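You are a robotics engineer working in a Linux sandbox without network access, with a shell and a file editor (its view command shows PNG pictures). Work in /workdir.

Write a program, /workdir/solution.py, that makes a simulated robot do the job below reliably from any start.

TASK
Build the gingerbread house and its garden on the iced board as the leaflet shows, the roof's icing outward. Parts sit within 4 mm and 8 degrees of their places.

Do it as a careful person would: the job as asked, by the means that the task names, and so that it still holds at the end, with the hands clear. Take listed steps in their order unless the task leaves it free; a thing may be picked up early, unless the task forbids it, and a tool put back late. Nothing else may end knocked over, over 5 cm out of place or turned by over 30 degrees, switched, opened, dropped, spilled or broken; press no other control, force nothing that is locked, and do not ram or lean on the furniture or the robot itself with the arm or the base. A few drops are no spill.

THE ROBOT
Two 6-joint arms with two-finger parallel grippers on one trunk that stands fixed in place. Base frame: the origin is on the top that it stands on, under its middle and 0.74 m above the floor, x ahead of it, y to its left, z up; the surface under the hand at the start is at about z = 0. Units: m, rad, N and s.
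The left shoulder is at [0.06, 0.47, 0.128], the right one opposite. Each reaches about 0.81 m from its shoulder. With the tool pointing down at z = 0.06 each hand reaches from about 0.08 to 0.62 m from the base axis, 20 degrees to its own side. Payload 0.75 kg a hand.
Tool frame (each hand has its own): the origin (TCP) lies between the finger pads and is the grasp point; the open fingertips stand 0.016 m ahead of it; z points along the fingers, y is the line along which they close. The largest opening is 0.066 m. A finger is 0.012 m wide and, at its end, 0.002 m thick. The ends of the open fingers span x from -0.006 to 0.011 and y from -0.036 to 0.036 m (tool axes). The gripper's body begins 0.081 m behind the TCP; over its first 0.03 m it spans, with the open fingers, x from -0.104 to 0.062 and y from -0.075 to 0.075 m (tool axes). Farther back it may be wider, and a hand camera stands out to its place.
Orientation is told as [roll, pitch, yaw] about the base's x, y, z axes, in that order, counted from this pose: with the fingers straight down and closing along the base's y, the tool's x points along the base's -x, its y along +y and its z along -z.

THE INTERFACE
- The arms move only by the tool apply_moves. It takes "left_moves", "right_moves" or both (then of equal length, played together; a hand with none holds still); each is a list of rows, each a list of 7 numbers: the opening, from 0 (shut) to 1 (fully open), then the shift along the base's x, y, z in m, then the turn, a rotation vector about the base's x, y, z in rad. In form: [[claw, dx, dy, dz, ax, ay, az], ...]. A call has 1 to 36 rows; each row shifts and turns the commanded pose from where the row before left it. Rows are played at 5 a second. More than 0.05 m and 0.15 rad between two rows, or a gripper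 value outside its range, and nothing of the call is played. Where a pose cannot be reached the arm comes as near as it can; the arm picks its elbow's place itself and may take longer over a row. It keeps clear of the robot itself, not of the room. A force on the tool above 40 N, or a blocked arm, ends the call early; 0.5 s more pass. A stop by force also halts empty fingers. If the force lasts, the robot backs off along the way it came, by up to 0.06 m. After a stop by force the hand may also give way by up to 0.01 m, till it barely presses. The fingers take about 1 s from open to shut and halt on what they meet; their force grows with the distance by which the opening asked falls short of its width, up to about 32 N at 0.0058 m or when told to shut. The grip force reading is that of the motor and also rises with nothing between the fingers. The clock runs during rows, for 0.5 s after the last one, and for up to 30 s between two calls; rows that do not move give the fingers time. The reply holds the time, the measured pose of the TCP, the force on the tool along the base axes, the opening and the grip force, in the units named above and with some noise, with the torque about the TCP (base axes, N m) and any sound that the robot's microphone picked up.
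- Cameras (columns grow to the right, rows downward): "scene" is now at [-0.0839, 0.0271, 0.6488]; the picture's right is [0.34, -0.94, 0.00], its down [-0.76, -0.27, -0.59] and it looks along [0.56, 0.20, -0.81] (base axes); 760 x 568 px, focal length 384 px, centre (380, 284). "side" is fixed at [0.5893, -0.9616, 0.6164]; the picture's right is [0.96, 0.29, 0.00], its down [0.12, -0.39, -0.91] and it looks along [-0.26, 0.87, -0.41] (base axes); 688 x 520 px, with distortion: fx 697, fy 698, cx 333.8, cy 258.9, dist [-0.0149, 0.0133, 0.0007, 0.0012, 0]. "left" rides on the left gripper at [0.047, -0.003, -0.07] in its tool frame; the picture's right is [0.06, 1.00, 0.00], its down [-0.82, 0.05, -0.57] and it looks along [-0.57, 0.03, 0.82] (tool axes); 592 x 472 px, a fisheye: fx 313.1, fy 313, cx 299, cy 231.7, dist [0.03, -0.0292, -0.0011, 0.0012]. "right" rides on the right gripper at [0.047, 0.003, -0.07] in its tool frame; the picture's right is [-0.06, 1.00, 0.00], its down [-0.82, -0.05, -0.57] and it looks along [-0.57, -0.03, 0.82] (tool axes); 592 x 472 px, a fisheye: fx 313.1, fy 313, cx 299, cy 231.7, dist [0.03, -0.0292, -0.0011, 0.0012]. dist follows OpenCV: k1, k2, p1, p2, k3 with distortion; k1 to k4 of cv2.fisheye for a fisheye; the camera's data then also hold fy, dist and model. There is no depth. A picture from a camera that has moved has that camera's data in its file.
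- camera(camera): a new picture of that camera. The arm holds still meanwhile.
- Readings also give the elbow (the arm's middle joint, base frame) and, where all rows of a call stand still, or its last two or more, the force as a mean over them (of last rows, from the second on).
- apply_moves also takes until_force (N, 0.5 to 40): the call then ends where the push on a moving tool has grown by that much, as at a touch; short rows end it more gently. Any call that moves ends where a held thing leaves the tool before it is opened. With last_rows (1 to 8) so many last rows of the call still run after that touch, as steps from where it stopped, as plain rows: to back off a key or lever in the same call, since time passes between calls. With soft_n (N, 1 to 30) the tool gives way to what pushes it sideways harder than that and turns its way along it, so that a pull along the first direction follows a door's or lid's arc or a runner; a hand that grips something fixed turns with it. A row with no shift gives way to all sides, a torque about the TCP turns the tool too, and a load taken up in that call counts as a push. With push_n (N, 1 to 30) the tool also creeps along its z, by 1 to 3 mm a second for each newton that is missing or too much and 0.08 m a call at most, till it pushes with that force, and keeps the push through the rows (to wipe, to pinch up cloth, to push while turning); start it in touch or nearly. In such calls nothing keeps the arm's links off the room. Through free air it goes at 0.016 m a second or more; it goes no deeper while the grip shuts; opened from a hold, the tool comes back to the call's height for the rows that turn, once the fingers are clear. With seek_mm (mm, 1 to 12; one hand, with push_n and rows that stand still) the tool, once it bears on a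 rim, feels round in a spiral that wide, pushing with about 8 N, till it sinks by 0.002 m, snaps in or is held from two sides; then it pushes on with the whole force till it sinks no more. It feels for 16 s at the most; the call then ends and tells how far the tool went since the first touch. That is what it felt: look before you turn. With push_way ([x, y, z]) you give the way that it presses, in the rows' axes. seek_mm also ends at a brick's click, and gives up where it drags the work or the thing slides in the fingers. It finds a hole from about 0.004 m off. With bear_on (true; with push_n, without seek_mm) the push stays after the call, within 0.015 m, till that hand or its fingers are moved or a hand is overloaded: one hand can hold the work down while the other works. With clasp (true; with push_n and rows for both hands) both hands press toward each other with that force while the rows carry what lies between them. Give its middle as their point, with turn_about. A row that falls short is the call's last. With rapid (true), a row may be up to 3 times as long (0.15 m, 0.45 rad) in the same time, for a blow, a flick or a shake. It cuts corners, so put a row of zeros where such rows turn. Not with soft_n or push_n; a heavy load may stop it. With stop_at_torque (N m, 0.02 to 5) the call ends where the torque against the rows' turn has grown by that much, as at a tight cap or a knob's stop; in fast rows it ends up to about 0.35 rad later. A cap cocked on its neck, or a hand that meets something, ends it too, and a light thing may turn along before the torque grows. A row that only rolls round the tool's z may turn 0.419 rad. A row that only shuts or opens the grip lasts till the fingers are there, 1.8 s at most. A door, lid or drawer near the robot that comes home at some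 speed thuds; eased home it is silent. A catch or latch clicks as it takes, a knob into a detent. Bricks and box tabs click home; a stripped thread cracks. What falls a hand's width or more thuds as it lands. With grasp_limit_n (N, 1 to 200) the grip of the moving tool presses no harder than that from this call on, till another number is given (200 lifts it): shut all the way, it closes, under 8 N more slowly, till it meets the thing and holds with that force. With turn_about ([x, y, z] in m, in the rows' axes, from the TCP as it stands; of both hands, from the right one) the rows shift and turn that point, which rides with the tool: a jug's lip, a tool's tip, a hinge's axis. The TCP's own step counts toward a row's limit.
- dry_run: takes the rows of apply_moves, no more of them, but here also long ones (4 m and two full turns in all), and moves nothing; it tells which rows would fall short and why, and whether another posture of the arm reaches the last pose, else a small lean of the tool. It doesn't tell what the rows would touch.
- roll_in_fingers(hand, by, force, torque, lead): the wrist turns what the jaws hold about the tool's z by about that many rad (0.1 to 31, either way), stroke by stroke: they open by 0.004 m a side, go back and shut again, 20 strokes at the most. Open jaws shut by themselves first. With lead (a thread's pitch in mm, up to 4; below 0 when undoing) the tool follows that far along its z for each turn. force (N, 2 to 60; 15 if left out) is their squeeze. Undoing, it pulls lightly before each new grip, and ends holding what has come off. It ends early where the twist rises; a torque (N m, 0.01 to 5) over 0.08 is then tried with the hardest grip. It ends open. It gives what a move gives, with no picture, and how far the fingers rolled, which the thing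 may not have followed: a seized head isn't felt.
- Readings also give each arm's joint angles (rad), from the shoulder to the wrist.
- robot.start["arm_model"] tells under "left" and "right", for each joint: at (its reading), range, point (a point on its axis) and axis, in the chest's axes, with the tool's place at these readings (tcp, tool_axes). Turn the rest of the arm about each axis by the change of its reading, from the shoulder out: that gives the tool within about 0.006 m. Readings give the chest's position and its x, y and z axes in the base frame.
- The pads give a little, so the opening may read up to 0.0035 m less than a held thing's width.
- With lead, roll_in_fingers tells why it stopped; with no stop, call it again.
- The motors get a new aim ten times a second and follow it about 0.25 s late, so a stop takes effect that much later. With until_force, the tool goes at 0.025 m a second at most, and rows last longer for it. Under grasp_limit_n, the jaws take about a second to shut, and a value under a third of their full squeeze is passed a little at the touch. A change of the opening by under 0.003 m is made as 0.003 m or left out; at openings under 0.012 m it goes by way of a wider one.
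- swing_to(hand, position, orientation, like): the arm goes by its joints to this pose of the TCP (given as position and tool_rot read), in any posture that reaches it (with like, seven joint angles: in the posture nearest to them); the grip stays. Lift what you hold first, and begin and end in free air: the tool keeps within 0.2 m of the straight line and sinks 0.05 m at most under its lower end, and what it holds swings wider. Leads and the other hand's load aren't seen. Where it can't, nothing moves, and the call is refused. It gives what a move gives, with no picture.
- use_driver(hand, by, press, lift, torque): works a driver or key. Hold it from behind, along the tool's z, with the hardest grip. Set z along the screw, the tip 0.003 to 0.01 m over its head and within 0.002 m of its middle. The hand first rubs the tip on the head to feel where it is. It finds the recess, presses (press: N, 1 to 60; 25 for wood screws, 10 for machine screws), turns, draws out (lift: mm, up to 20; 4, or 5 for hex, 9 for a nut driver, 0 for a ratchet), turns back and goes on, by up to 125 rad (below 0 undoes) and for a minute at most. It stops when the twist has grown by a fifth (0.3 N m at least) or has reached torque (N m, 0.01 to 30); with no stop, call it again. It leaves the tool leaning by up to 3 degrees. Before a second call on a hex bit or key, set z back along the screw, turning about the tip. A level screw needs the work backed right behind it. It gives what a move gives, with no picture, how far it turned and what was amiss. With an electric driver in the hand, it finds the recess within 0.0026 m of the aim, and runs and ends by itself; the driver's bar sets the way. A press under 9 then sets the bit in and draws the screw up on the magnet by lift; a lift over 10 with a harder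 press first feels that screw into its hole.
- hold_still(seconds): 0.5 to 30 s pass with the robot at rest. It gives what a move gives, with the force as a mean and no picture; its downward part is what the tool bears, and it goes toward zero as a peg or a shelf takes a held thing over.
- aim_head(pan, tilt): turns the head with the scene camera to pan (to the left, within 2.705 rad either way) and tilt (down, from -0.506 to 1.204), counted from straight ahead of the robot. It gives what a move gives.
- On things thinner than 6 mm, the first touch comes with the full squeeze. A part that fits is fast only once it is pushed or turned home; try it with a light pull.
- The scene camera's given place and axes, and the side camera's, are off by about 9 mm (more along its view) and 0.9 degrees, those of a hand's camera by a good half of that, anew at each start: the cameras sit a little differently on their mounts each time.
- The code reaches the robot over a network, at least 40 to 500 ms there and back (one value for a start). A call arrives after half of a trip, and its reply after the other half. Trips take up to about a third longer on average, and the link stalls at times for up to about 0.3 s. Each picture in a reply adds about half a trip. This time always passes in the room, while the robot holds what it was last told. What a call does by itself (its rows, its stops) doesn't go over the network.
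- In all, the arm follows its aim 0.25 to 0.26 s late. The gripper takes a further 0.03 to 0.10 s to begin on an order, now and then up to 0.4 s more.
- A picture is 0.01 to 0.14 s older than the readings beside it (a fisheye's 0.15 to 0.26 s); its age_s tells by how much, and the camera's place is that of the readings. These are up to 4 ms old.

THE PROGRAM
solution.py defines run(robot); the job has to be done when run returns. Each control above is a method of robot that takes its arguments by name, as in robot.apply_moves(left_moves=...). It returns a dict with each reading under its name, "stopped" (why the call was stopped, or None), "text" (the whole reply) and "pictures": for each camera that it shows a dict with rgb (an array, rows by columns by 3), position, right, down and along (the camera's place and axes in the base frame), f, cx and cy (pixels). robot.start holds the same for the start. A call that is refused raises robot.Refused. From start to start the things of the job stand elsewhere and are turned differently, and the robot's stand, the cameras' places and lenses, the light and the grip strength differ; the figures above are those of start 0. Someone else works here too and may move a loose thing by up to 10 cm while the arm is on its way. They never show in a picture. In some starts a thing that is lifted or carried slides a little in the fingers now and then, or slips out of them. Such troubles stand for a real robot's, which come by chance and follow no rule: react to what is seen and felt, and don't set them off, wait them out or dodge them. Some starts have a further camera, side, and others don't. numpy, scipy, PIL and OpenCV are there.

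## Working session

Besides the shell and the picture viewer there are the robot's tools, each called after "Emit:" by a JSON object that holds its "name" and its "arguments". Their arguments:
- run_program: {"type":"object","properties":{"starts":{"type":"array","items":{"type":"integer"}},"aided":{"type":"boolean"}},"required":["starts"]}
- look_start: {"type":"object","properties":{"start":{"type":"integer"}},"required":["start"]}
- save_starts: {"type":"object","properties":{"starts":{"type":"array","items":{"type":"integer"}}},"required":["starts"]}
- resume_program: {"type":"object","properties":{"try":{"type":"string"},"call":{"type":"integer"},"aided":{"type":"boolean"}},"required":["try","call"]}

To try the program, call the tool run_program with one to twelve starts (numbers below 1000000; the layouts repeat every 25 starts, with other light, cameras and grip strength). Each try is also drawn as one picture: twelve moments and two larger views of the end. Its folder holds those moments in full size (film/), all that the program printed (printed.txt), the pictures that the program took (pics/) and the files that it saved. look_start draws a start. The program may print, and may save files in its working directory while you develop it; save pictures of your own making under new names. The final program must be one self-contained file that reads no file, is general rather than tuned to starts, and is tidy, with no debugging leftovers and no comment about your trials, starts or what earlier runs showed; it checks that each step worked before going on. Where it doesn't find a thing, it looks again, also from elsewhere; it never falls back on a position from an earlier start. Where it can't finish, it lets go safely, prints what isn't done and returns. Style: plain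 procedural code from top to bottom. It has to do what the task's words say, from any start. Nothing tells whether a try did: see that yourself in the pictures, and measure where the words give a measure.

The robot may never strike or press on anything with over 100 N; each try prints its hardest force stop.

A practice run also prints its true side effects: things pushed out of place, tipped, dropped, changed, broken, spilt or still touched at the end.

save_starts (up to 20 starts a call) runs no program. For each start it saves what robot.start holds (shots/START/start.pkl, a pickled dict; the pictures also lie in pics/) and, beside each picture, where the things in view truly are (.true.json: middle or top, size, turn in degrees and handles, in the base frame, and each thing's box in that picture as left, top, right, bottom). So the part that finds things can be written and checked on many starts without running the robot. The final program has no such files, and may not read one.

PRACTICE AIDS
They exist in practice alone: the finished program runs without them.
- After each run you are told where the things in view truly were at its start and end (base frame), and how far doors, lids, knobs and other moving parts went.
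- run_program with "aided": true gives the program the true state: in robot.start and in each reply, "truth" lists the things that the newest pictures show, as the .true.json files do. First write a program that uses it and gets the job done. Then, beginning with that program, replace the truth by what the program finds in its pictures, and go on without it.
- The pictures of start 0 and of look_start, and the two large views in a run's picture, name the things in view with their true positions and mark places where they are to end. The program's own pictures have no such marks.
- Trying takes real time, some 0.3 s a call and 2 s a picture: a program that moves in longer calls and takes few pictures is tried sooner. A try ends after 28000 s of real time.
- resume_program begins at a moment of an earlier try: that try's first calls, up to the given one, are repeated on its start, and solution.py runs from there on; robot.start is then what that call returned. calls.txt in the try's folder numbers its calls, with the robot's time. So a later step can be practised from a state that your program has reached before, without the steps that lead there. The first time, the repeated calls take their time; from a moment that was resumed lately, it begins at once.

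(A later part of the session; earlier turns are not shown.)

View /workdir/v/a.png

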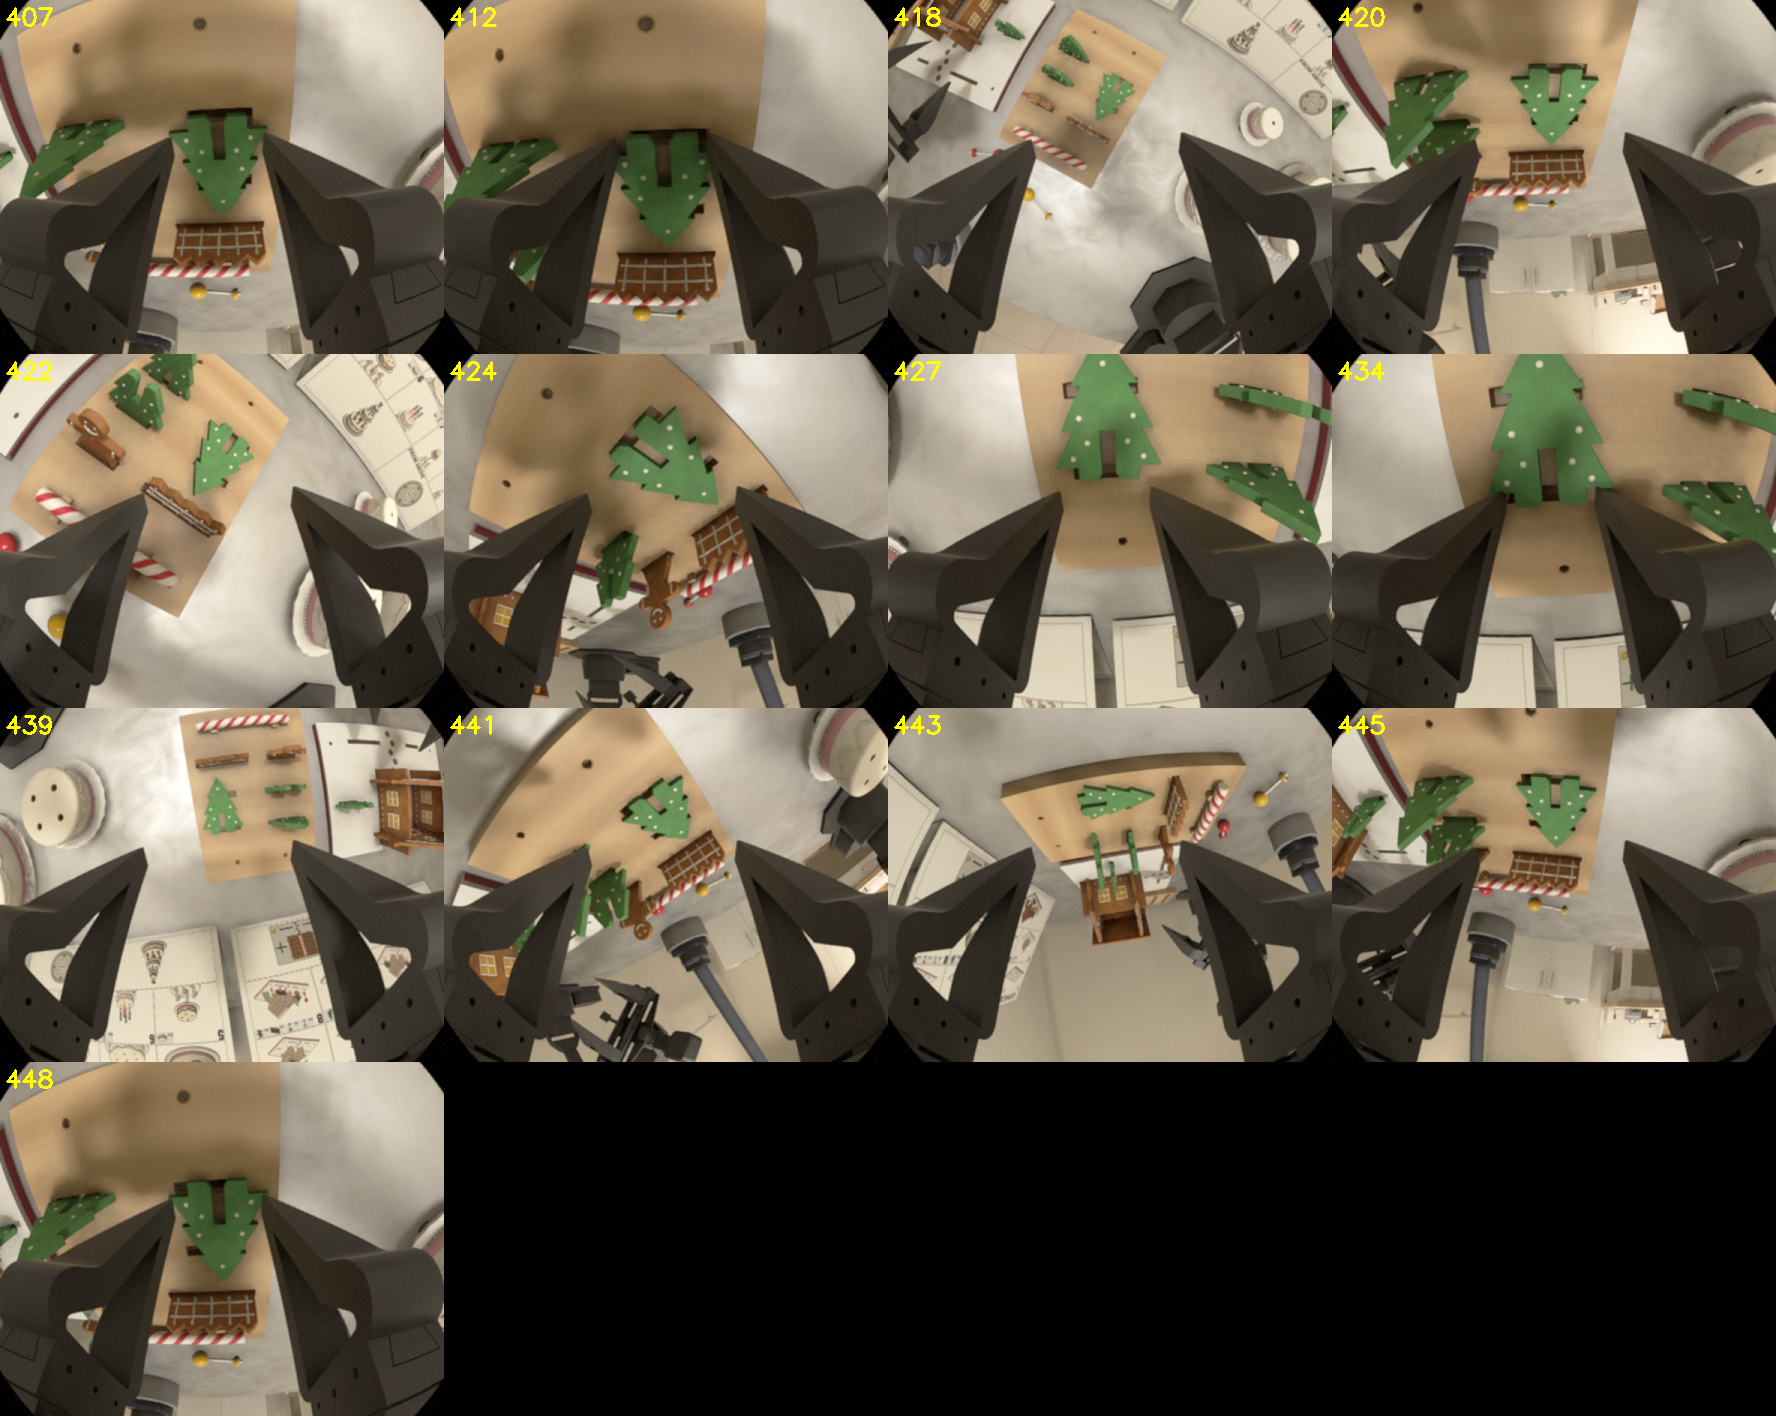

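```bash
cd /workdir && grep -n "RIMS" src/*.py && awk 'length>120' src/*.py && cat build.py
```

```text
src/g_plan.py:14:RIMS = {LOWER_TREE: (0, 8, 0, 32, 8), POINTED_TREE: (0, 3, 0, 32, 8), MAN: (0, 4, 0, 36, 8),
src/g_plan.py:63:    x, z, across, width, play = np.multiply(RIMS[shape], (MM, MM, DEG, MM, MM))
src/z_main.py:64:    if not holds and part.shape in RIMS:
import glob,sys
# build.py [final] [resume=path] [exp=file]
s=''.join(open(f).read() for f in sorted(glob.glob('/workdir/src/*.py')))
opt=dict((a.split('=')+[''])[:2] for a in sys.argv[1:])
if 'final' not in opt:
    s+='\nRESUME = %r\n'%opt.get('resume')+open('/workdir/tail.py').read()+(open(opt['exp']).read() if 'exp' in opt else '')
open('/workdir/solution.py','w').write(s); compile(s,'solution.py','exec'); print(s.count('\n'),'lines')
```

```bash
cd /workdir && cat src/g_plan.py
```

```text
# ---------------------------------------------------------------- choosing grips
# A grip is the pose of the tool in a part's frame, with the gap to come with and a cost.  A hold is a grip by an
# arm on the part at some pose.  Where no hold serves both to take a part and to set it, it is handed over.

PINCH = shift(PINCH_X, 0, 0.007)
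FLIPS = (np.eye(4), turn("z", np.pi))
BACK = 0.035                                        # how far open fingers draw back to be clear of a part

GENTLE, FULL = 10, 200                              # limits to a grip, in N

# Where a plate has two rims to grip: x and z in mm, their direction in degrees, their distance, and the play around.
RIMS = {LOWER_TREE: (0, 8, 0, 32, 8), POINTED_TREE: (0, 3, 0, 32, 8), MAN: (0, 4, 0, 36, 8),
        FENCE: (0, 21.5, 90, 43, 8), DOOR_GABLE: (37.25, 15, 0, 45.5, 10), WINDOW_GABLE: (53.35, 15, 0, 13.3, 4),
        WALL: (54.35, 65, 0, 15.3, 4)}


def make_grips(shape, pinch, width, cost, play=0.012, squeeze=FULL):
    """The two grips at a pinch, each with the pose from which the fingers set out clear of the part."""
    grips = []
    for flip in FLIPS:
        pose = pinch @ flip @ inv(PINCH)
        points = apply(inv(pose), shape.surface)
        back = max(0.015 + 0.012 - points[abs(points[:, 0] - PINCH_X) < 0.02, 2].min(), 0.03)
        grips.append(Record(pose=pose, back=shift(z=-back), gap=width + play, width=width, cost=cost, squeeze=squeeze))
    return grips


@cache
def grips_of(shape):
    grips = []
    if shape is STICK:
        for angle, station in product(range(-45, 46, 15), (0.06, 0.035, 0.085)):
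            grips += make_grips(shape, shift(z=station) @ turn("y", (90 + angle) * DEG) @ shift(z=-0.0035), 0.012,
                                abs(angle) / 60 + 20 * abs(station - 0.06))[:1]
    elif shape.round:
        stem = [(0.031, angle) for angle in range(60, 121, 15)] + [(0.024, 90), (0.024, 120), (0.037, 60), (0.037, 90)]
        for (station, angle), short in product(stem, (0.0035, 0.0055)):
            grips += make_grips(shape, shift(z=station) @ turn("y", angle * DEG) @ shift(z=-short), 0.004,
                                400 * (short - 0.0035) + 30 * abs(station - 0.031))
        for angle, short in product(range(60, 181, 15), (0, 0.003)):
            grips += make_grips(shape, shift(z=0.057) @ turn("y", angle * DEG) @ shift(z=-short), 0.022,
                                0.3 + 200 * short)
    else:
        outline, middle = np.float32(shape.outline), shape.surface.mean(0) * (1, 0, 1)
        pad = box((-6.5, 0, 6.5), [0], (-11, -5, 0, 4, 9))
        for angle, lane in product(range(-120, 121, 15), np.linspace(-0.3, 0.3, 7) * np.ptp(outline, axis=0).max()):
            for depth in np.arange(-0.09, 0.02, 0.002):
                pinch = shift(*middle) @ turn("y", (180 + angle) * DEG) @ shift(lane, 0, depth)
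                if sum(cv2.pointPolygonTest(outline, spot[::2], False) < 0 for spot in apply(pinch, pad)) < 3:
                    if apply(inv(pinch), shape.surface)[:, 2].min() > -0.04:
                        grips += make_grips(shape, pinch, 0.006, abs(angle) / 120 + 25 * abs(pinch[0, 3]))
                    break
        for angle in range(-70, 71, 10) if shape is POINTED_TREE else ():
            grips += make_grips(shape, shift(z=0.064) @ turn("y", (180 + angle) * DEG), 0.006, abs(angle) / 120)
    return grips


@cache
def rim_grips(shape):
    """The grips across the rims of a plate that lies on its face; a firm one would crack it."""
    x, z, across, width, play = np.multiply(RIMS[shape], (MM, MM, DEG, MM, MM))
    pinch = shift(x, 0, z) @ turn("y", across) @ from_axes(UP, (0, -1, 0), (0, 0.0065, 0))
    return make_grips(shape, pinch, width, 0.0, play, GENTLE)


@cache
def likenesses(shape):
    """The turns that leave a part looking the same."""
    if not shape.round:
        return FLIPS[:1] if shape is ROOF else FLIPS
    rolls = [turn("z", k * 15 * DEG) for k in range(24)]
    return rolls + [shift(z=0.12) @ turn("x", np.pi) @ roll for roll in rolls if shape is STICK]


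def strain(q):
    """A cost for a posture that is near its limits or has the forearm twisted."""
    return np.clip(0.4 - to_limits(q), 0, None).sum() * 2 + 0.3 * abs(q[3])


def is_caught(tool, gap, tree):
    """Whether some of the scenery would be in or between the fingers' ends."""
    near = apply(inv(tool), tree.data[tree.query_ball_point(tool[:3, 3], 0.02 + gap / 2)])
    return (abs(near - (PINCH_X, 0, 0)) < (0.0055, gap / 2 + 0.002, 0.0145)).all(1).any()


def try_hold(arm, grip, pose, rise, tree, spare):
    """The hold on a part at a pose, if the hand can come there open and can lift the part from there.

    The joints keep so much to spare, and the hand room in proportion; below zero, it uses up some of its margin."""
    tool, within = pose @ grip.pose, max(spare, 0.01)
    path = [reach(arm, tool, None, within)] if tool[2, 2] < 0.2 else [None]
    for other in (tool @ grip.back, shift(z=rise / 2) @ tool, shift(z=rise) @ tool):
        if path[-1] is None:
            return None
        path.append(reach(arm, other, path[0], within))
    clear = -1 if path[-1] is None or is_caught(tool, grip.gap, tree) else room(arm, path, grip.gap, tree).min()
    if clear < 0.02 * spare or any(norm(q - refused) < 0.2 for q, refused in product(path, arm.refused)):
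        return None
    crowding = 0.004 / clear if clear > 0.001 else 5 - 1000 * clear
    return Record(arm=arm, grip=grip, approach=grip, pose=pose, q=path[0],
                  cost=grip.cost + strain(path[0]) + crowding + 0.5 * (1 + tool[2, 2]))


def best_holds(part, poses, rise, spare, choices=None, more=()):
    """For each arm and grip, the best hold on the part at one of these poses; the best come first."""
    tree, holds = scenery([part], more), []
    for arm, grip in choices or product(world.arms, grips_of(part.shape)):
        options = [try_hold(arm, grip, pose @ like, rise, tree, spare)
                   for pose, like in product(poses, likenesses(part.shape))]
        holds += sorted(filter(None, options), key=lambda hold: hold.cost)[:1]
    return sorted(holds, key=lambda hold: hold.cost)


def slanted_holds(part):
    """Holds on a plate that leans on something: the fingers come wide open and more steeply, to tip it up."""
    tree, holds, lean = scenery([part]), [], np.arccos(where(part)[2, 2]) / DEG
    angles = np.arange(20, lean + 5, 15) if lean < 72 and not part.shape.round else []
    for arm, grip, like, angle in product(world.arms, grips_of(part.shape), likenesses(part.shape), angles):
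        pose, pinch = where(part) @ like, (grip.pose @ PINCH)[:3, 3]
        tipping = turn("x", -np.sign(pose[2, 1]) * angle * DEG)
        slanted = shift(*pinch - apply(tipping, pinch)) @ tipping @ grip.pose
        approach = Record(pose=slanted, back=grip.back, gap=0.014 + 0.0004 * angle, cost=grip.cost)
        hold = try_hold(arm, approach, pose, 0.035, tree, 0.2)
        if hold and try_hold(arm, grip, pose @ tipping, 0.035, tree, 0.08):
            hold.grip, hold.tipping = grip, tipping
            holds.append(hold)
    return holds


def finished_house():
    """The surfaces of the parts as they will stand on the board."""
    return [apply(where(world.board) @ part.goal, part.shape.surface) for part in world.parts[:-2]]


def release_poses(part):
    """Where a part may be let go: a roof panel stands steeper in its hooks, and the stick hangs over the ridge."""
    goal = where(world.board) @ part.goal
    if part.shape is ROOF:
        return [goal @ steeper(angle * DEG) for angle in (14, 20, 26)]
    return [shift(z=0.0055 * (part.shape is STICK)) @ goal]


def steeper(angle):
    """The move of a roof panel that is raised by an angle while its foot stays in the hooks."""
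    return shift(0, 0.003, 0.006 * np.sin(angle)) @ turn("x", angle) @ shift(y=-0.003)


def meeting(part, giver, first, second, tree):
    """The postures in which the other hand can take a part with the second grip, or None."""
    taker = giver.other
    hand = cKDTree(hand_surface(round(first.gap / MM))[0])
    options = []
    for like in likenesses(part.shape):
        theirs = inv(first.pose) @ like @ second.pose
        if theirs[2, 2] < 0.5 and theirs[2, 2] > -0.99:
            points, needs = hand_surface(round(second.gap / MM))
            if (hand.query(apply(theirs, points), distance_upper_bound=0.03)[0] - 2 * needs).min() > 0.005:
                options.append((like, theirs))
    found = []
    for k in range(60 * bool(options)):
        like, theirs = options[k % len(options)]
        inner = from_axes(UP - theirs[:3, 2], UP + theirs[:3, 2], theirs[:3, 3] / 2)
        tip = RANDOM.uniform(-0.3, 1.4)
        outer = from_axes((0, -SHOULDER[giver.name][1], 0), (np.sin(tip), 0, -np.cos(tip)),
                          RANDOM.normal((0.3, 0.02, 0.24), 0.035))
        tool = outer @ from_vector(np.r_[0, 0, 0, RANDOM.normal(0, 0.3, 3)]) @ inv(inner)
        postures = [reach(giver, tool @ move, None, 0.15) for move in (np.eye(4), first.back)]
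        postures += [reach(taker, tool @ move, None, 0.15) for move in (theirs, theirs @ second.back)]
        if all(q is not None for q in postures) and min(room(giver, postures[:2], first.gap, tree).min(),
                                                        room(taker, postures[2:], second.gap, tree).min()) > MARGIN:
            found.append(Record(q=postures[0], like=like, grip=second,
                                cost=strain(postures[0]) + strain(postures[2])))
            if len(found) == 6:
                break
    return min(found, key=lambda each: each.cost, default=None)


def relay(part, giver, grip, ends, count, tree):
    """The first of so many handovers by which a part gets from a grip to a hold at its goal, or None."""
    grips = [end.grip for end in ends if (end.arm is giver) == (count == 2)]
    if grips and count > 1:
        grips = sorted(grips_of(part.shape), key=lambda each: each.cost)
    for second in grips:
        handover = meeting(part, giver, grip, second, tree)
        if handover and (count == 1 or relay(part, giver.other, second, ends, count - 1, tree)):
            return handover
    return None


def plan(part, starts, spare):
    """Of some holds, the one to begin with, and either the hold at the goal or the handover that comes next."""
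    poses, rise, tree = release_poses(part), part.entry + 0.02, scenery([part])
    for directly, by_handover in ((spare, 0.12), (0.4 * spare, 0.05), (spare - 0.17, -0.05)):
        ends = best_holds(part, poses, rise, directly, [(start.arm, start.grip) for start in starts])
        pairs = [(a, b) for a, b in product(starts, ends) if a.arm is b.arm and a.grip is b.grip]
        if pairs:
            return *min(pairs, key=lambda pair: pair[0].cost + pair[1].cost), None
        ends = best_holds(part, poses, rise, by_handover)
        pairs = [(a, b) for a, b in product(starts, ends) if a.arm is not b.arm]
        choices = [(a, [b], 1) for a, b in sorted(pairs, key=lambda pair: pair[0].cost + pair[1].cost)[:1500]]
        for start, goals, count in choices + [(a, ends, count) for count in (2, 3) for a in starts[:6]]:
            handover = relay(part, start.arm, start.grip, goals, count, tree)
            if handover:
                return start, None, handover
    raise Trouble("no way was found to bring it to its place")
```

```bash
cd /workdir && cat src/z_main.py
```

```text
# ---------------------------------------------------------------- the job

PATIENCE = 12                                       # how many troubles a part may give before it is left


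def add_arm(hand):
    start = world.robot.start
    lens, reading = make_view(start["pictures"][hand]), joint_reading(start, hand)
    mount = inv(tool_reading(start, hand)) @ lens.pose
    joints = add_thing(hand + " joints", covariance=np.diag((np.array([1, 1, 1.5, 2.5, 2.5, 3]) * DEG) ** 2))
    home = inverse(hand, shift(0.3, 0.3 * np.sign(SHOULDER[hand][1]), 0.27) @ DOWN)
    arm = add_thing(hand, None, joints, np.eye(4), FLEX, reading=reading, offsets=np.zeros(6), sides=np.zeros(6),
                    gap=start[hand + "_finger_gap"], opening=WIDEST, squeeze=FULL, mount=mount, lens=lens,
                    home=home, trail=[], refused=[])
    arm.camera, lens.arm = add_thing(hand + " camera", None, arm, mount, spread((3, 3, 6), 0.4)), arm
    start_afresh(arm)
    pose_arm(arm)
    return arm


def add_part(name, shape, on, local, goal, entry=0.008, needs=()):
    """A part with its place in the rack or the tray, its goal on the board, how deep it goes in there, and the
    numbers of the parts that it rests on."""
    world.parts.append(add_thing(name, shape, on, local, IN_SLOT, origin=(on, local), goal=goal, entry=entry,
                                 needs=needs, lost=not on, tried=[], troubles=0))


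def set_up(robot):
    vars(world).clear()
    vars(world).update(robot=robot, reply=robot.start, things=[], parts=[], covariance=np.zeros((0, 0)),
                       floor=0.17, side_wall=0.595)
    left, right = world.arms = [add_arm(hand) for hand in HANDS]
    left.other, right.other = right, left
    world.board, world.rack, world.tray = add_thing("board", BOARD), add_thing("rack", RACK), add_thing("tray", TRAY)
    rack, tray, across = world.rack, world.tray, turn("z", np.pi / 2)
    stand = [shift(0, -0.1 + 0.04 * k, 0.008) for k in range(6)]
    for k, side in enumerate((-1, 1)):
        add_part("side wall", WALL, rack, stand[k], shift(0.043 * side, 0.032, 0.008) @ across)
    add_part("door gable", DOOR_GABLE, rack, stand[4], shift(0, -0.011, 0.016), 0.072, (0, 1))
    add_part("window gable", WINDOW_GABLE, rack, stand[5], shift(0, 0.075, 0.016), 0.072, (0, 1))
    for k, side in enumerate((-1, 1)):
        add_part("roof panel", ROOF, rack, stand[2 + k], shift(0, 0.032, 0.016) @ turn("z", side * np.pi / 2)
                 @ shift(0, -0.061, 0.0668) @ turn("x", -np.pi / 4) @ shift(y=-0.003), needs=(2, 3))
    add_part("candy stick", STICK, tray, shift(-0.06, -0.095, 0.03) @ turn("y", np.pi / 2),
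             shift(0, 0.092, 0.15) @ turn("x", np.pi / 2), needs=(4, 5))
    for side in (-1, 1):
        add_part("lower tree half", LOWER_TREE, tray, shift(0.042 * side, 0, 0.0125), shift(0.107 * side, 0.02, 0.008))
    for k, side in enumerate((-1, 1)):
        add_part("pointed tree half", POINTED_TREE, tray, shift(0.042 * side, 0.045, 0.0125),
                 shift(0.107 * side, 0.02, 0.016) @ across, 0.05, (7 + k,))
    add_part("gingerbread man", MAN, tray, shift(-0.044, -0.045, 0.0125), shift(-0.058, -0.075, 0.008))
    add_part("fence", FENCE, tray, shift(0.036, -0.045, 0.0125), shift(0.058, -0.075, 0.008))
    for colour, x in HOLES.items():
        add_part(colour + " lollipop", LOLLIPOPS[colour], None, shift(0.3, 0, -1), shift(x * MM, -0.072, 0.008))
    world.first_covariance = world.covariance.copy()


def holds_on(part):
    """The holds by which a part can be taken, with room to spare if there are such; untried ones are preferred."""
    poses = [where(part)]
    holds = best_holds(part, poses, 0.035, 0.08) or slanted_holds(part) or best_holds(part, poses, 0.02, 0.02)
    if not holds and part.shape in RIMS:
        holds = best_holds(part, poses, 0.035, 0.02, product(world.arms, rim_grips(part.shape)))
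    if not holds:
        part.lost, part.troubles = True, part.troubles + 3
        raise Trouble("it is out of reach")
    for hold in holds:
        hold.cost += 0.3 * part.tried.count(hold.grip) ** 2
    return sorted(holds, key=lambda hold: hold.cost)


def look_closely(part):
    loosen(part, part.leeway)
    part.lost = not watch(nearest_arm(part), [part, world.board], views=2)[0]


def mend(part):
    """Look closely at a part on the board that seems to sit wrongly; push it to its place or take it up again."""
    look_closely(part)
    if part.lost or is_home(part):
        return
    if is_seated(part):
        nudge(part)
    elif bears_others(part):
        raise Trouble("it sits wrongly under other parts")
    else:
        take(part, plan(part, holds_on(part), 0.1)[0])


def next_step(part):
    if part.lost:
        find_again(part)
    elif part.on in world.arms:
        _, end, handover = plan(part, [Record(arm=part.on, grip=grip_on(part), cost=0)], 0.02)
        set_down(part, end) if end else hand_over(part, handover)
    elif part.on is world.board:
        mend(part)
    else:
        take(part, plan(part, holds_on(part), 0.1)[0])


def is_handy(part):
    """Whether a lollipop lies off the board, where it can still be taken when the house stands."""
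    points = apply(inv(where(world.board)) @ where(part), part.shape.surface)
    if part.lost or part.on in world.arms or (abs(points[:, :2]) < (0.135, 0.1)).all(1).any():
        return False
    return bool(best_holds(part, [where(part)], 0.035, 0.08, more=finished_house()))


def next_step_aside(part):
    if part.lost:
        find_again(part)
    elif part.on in world.arms:
        lay_aside(part)
    else:
        take(part, holds_on(part)[0])


def attempt(part, step):
    """Do a step; if that goes wrong, say why and draw back."""
    searching = part.lost
    try:
        step(part)
        return True
    except (Trouble, world.robot.Refused) as trouble:
        print(f"{part.name}: {trouble}")
        part.troubles += 4 if searching else 1
    with suppress(Trouble, world.robot.Refused):
        back_off()
    if sum(each.troubles for each in world.parts) >= 3 * PATIENCE:
        raise Trouble("too much has gone wrong")
    return False


def bring(part, step, is_there):
    """Take a part from wherever it is to where it should be, a step at a time, and don't keep it in the hand.

    A lollipop that gives trouble again and again is laid down and taken anew."""
    for _ in range(24):
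        if is_there(part) or part.troubles >= PATIENCE:
            break
        if not attempt(part, step) and part.troubles % 4 == 0 and part.on in world.arms and is_lollipop(part):
            attempt(part, lay_aside)
    if part.on in world.arms:
        lay_aside(part)


def inspect():
    """See each part on the board once more, and from two more sides if it seems to sit wrongly."""
    unseen = [part for part in world.parts if part.on is world.board]
    while unseen:
        part = unseen.pop()
        arm = nearest_arm(part)
        part.lost = not watch(arm, [part, world.board])[0]
        unseen = [other for other in unseen if part.lost or is_edge_on(arm.view, other) or not sight(arm.view, other)]
    for part in world.parts:
        if part.on is world.board and not is_home(part):
            look_closely(part)


def build():
    for part in world.parts[-2:]:
        bring(part, next_step_aside, is_handy)
    for _ in range(2):
        for part in world.parts:
            if all(is_seated(world.parts[k]) for k in part.needs):
                bring(part, next_step, is_home)
        inspect()
        if all(is_home(part) for part in world.parts):
            break


def run(robot):
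    set_up(robot)
    try:
        survey()
        build()
    except (Trouble, robot.Refused) as trouble:
        print(f"Stopped: {trouble}")
    for arm in world.arms:
        with suppress(Trouble, robot.Refused):
            lay_aside(load_of(arm)) if load_of(arm) else back_off()
            travel(arm, arm.home, WIDEST)
    left_over = [part.name for part in world.parts if not is_home(part)]
    print("Not done: " + ", ".join(left_over) if left_over else "The house and its garden are built.")
```

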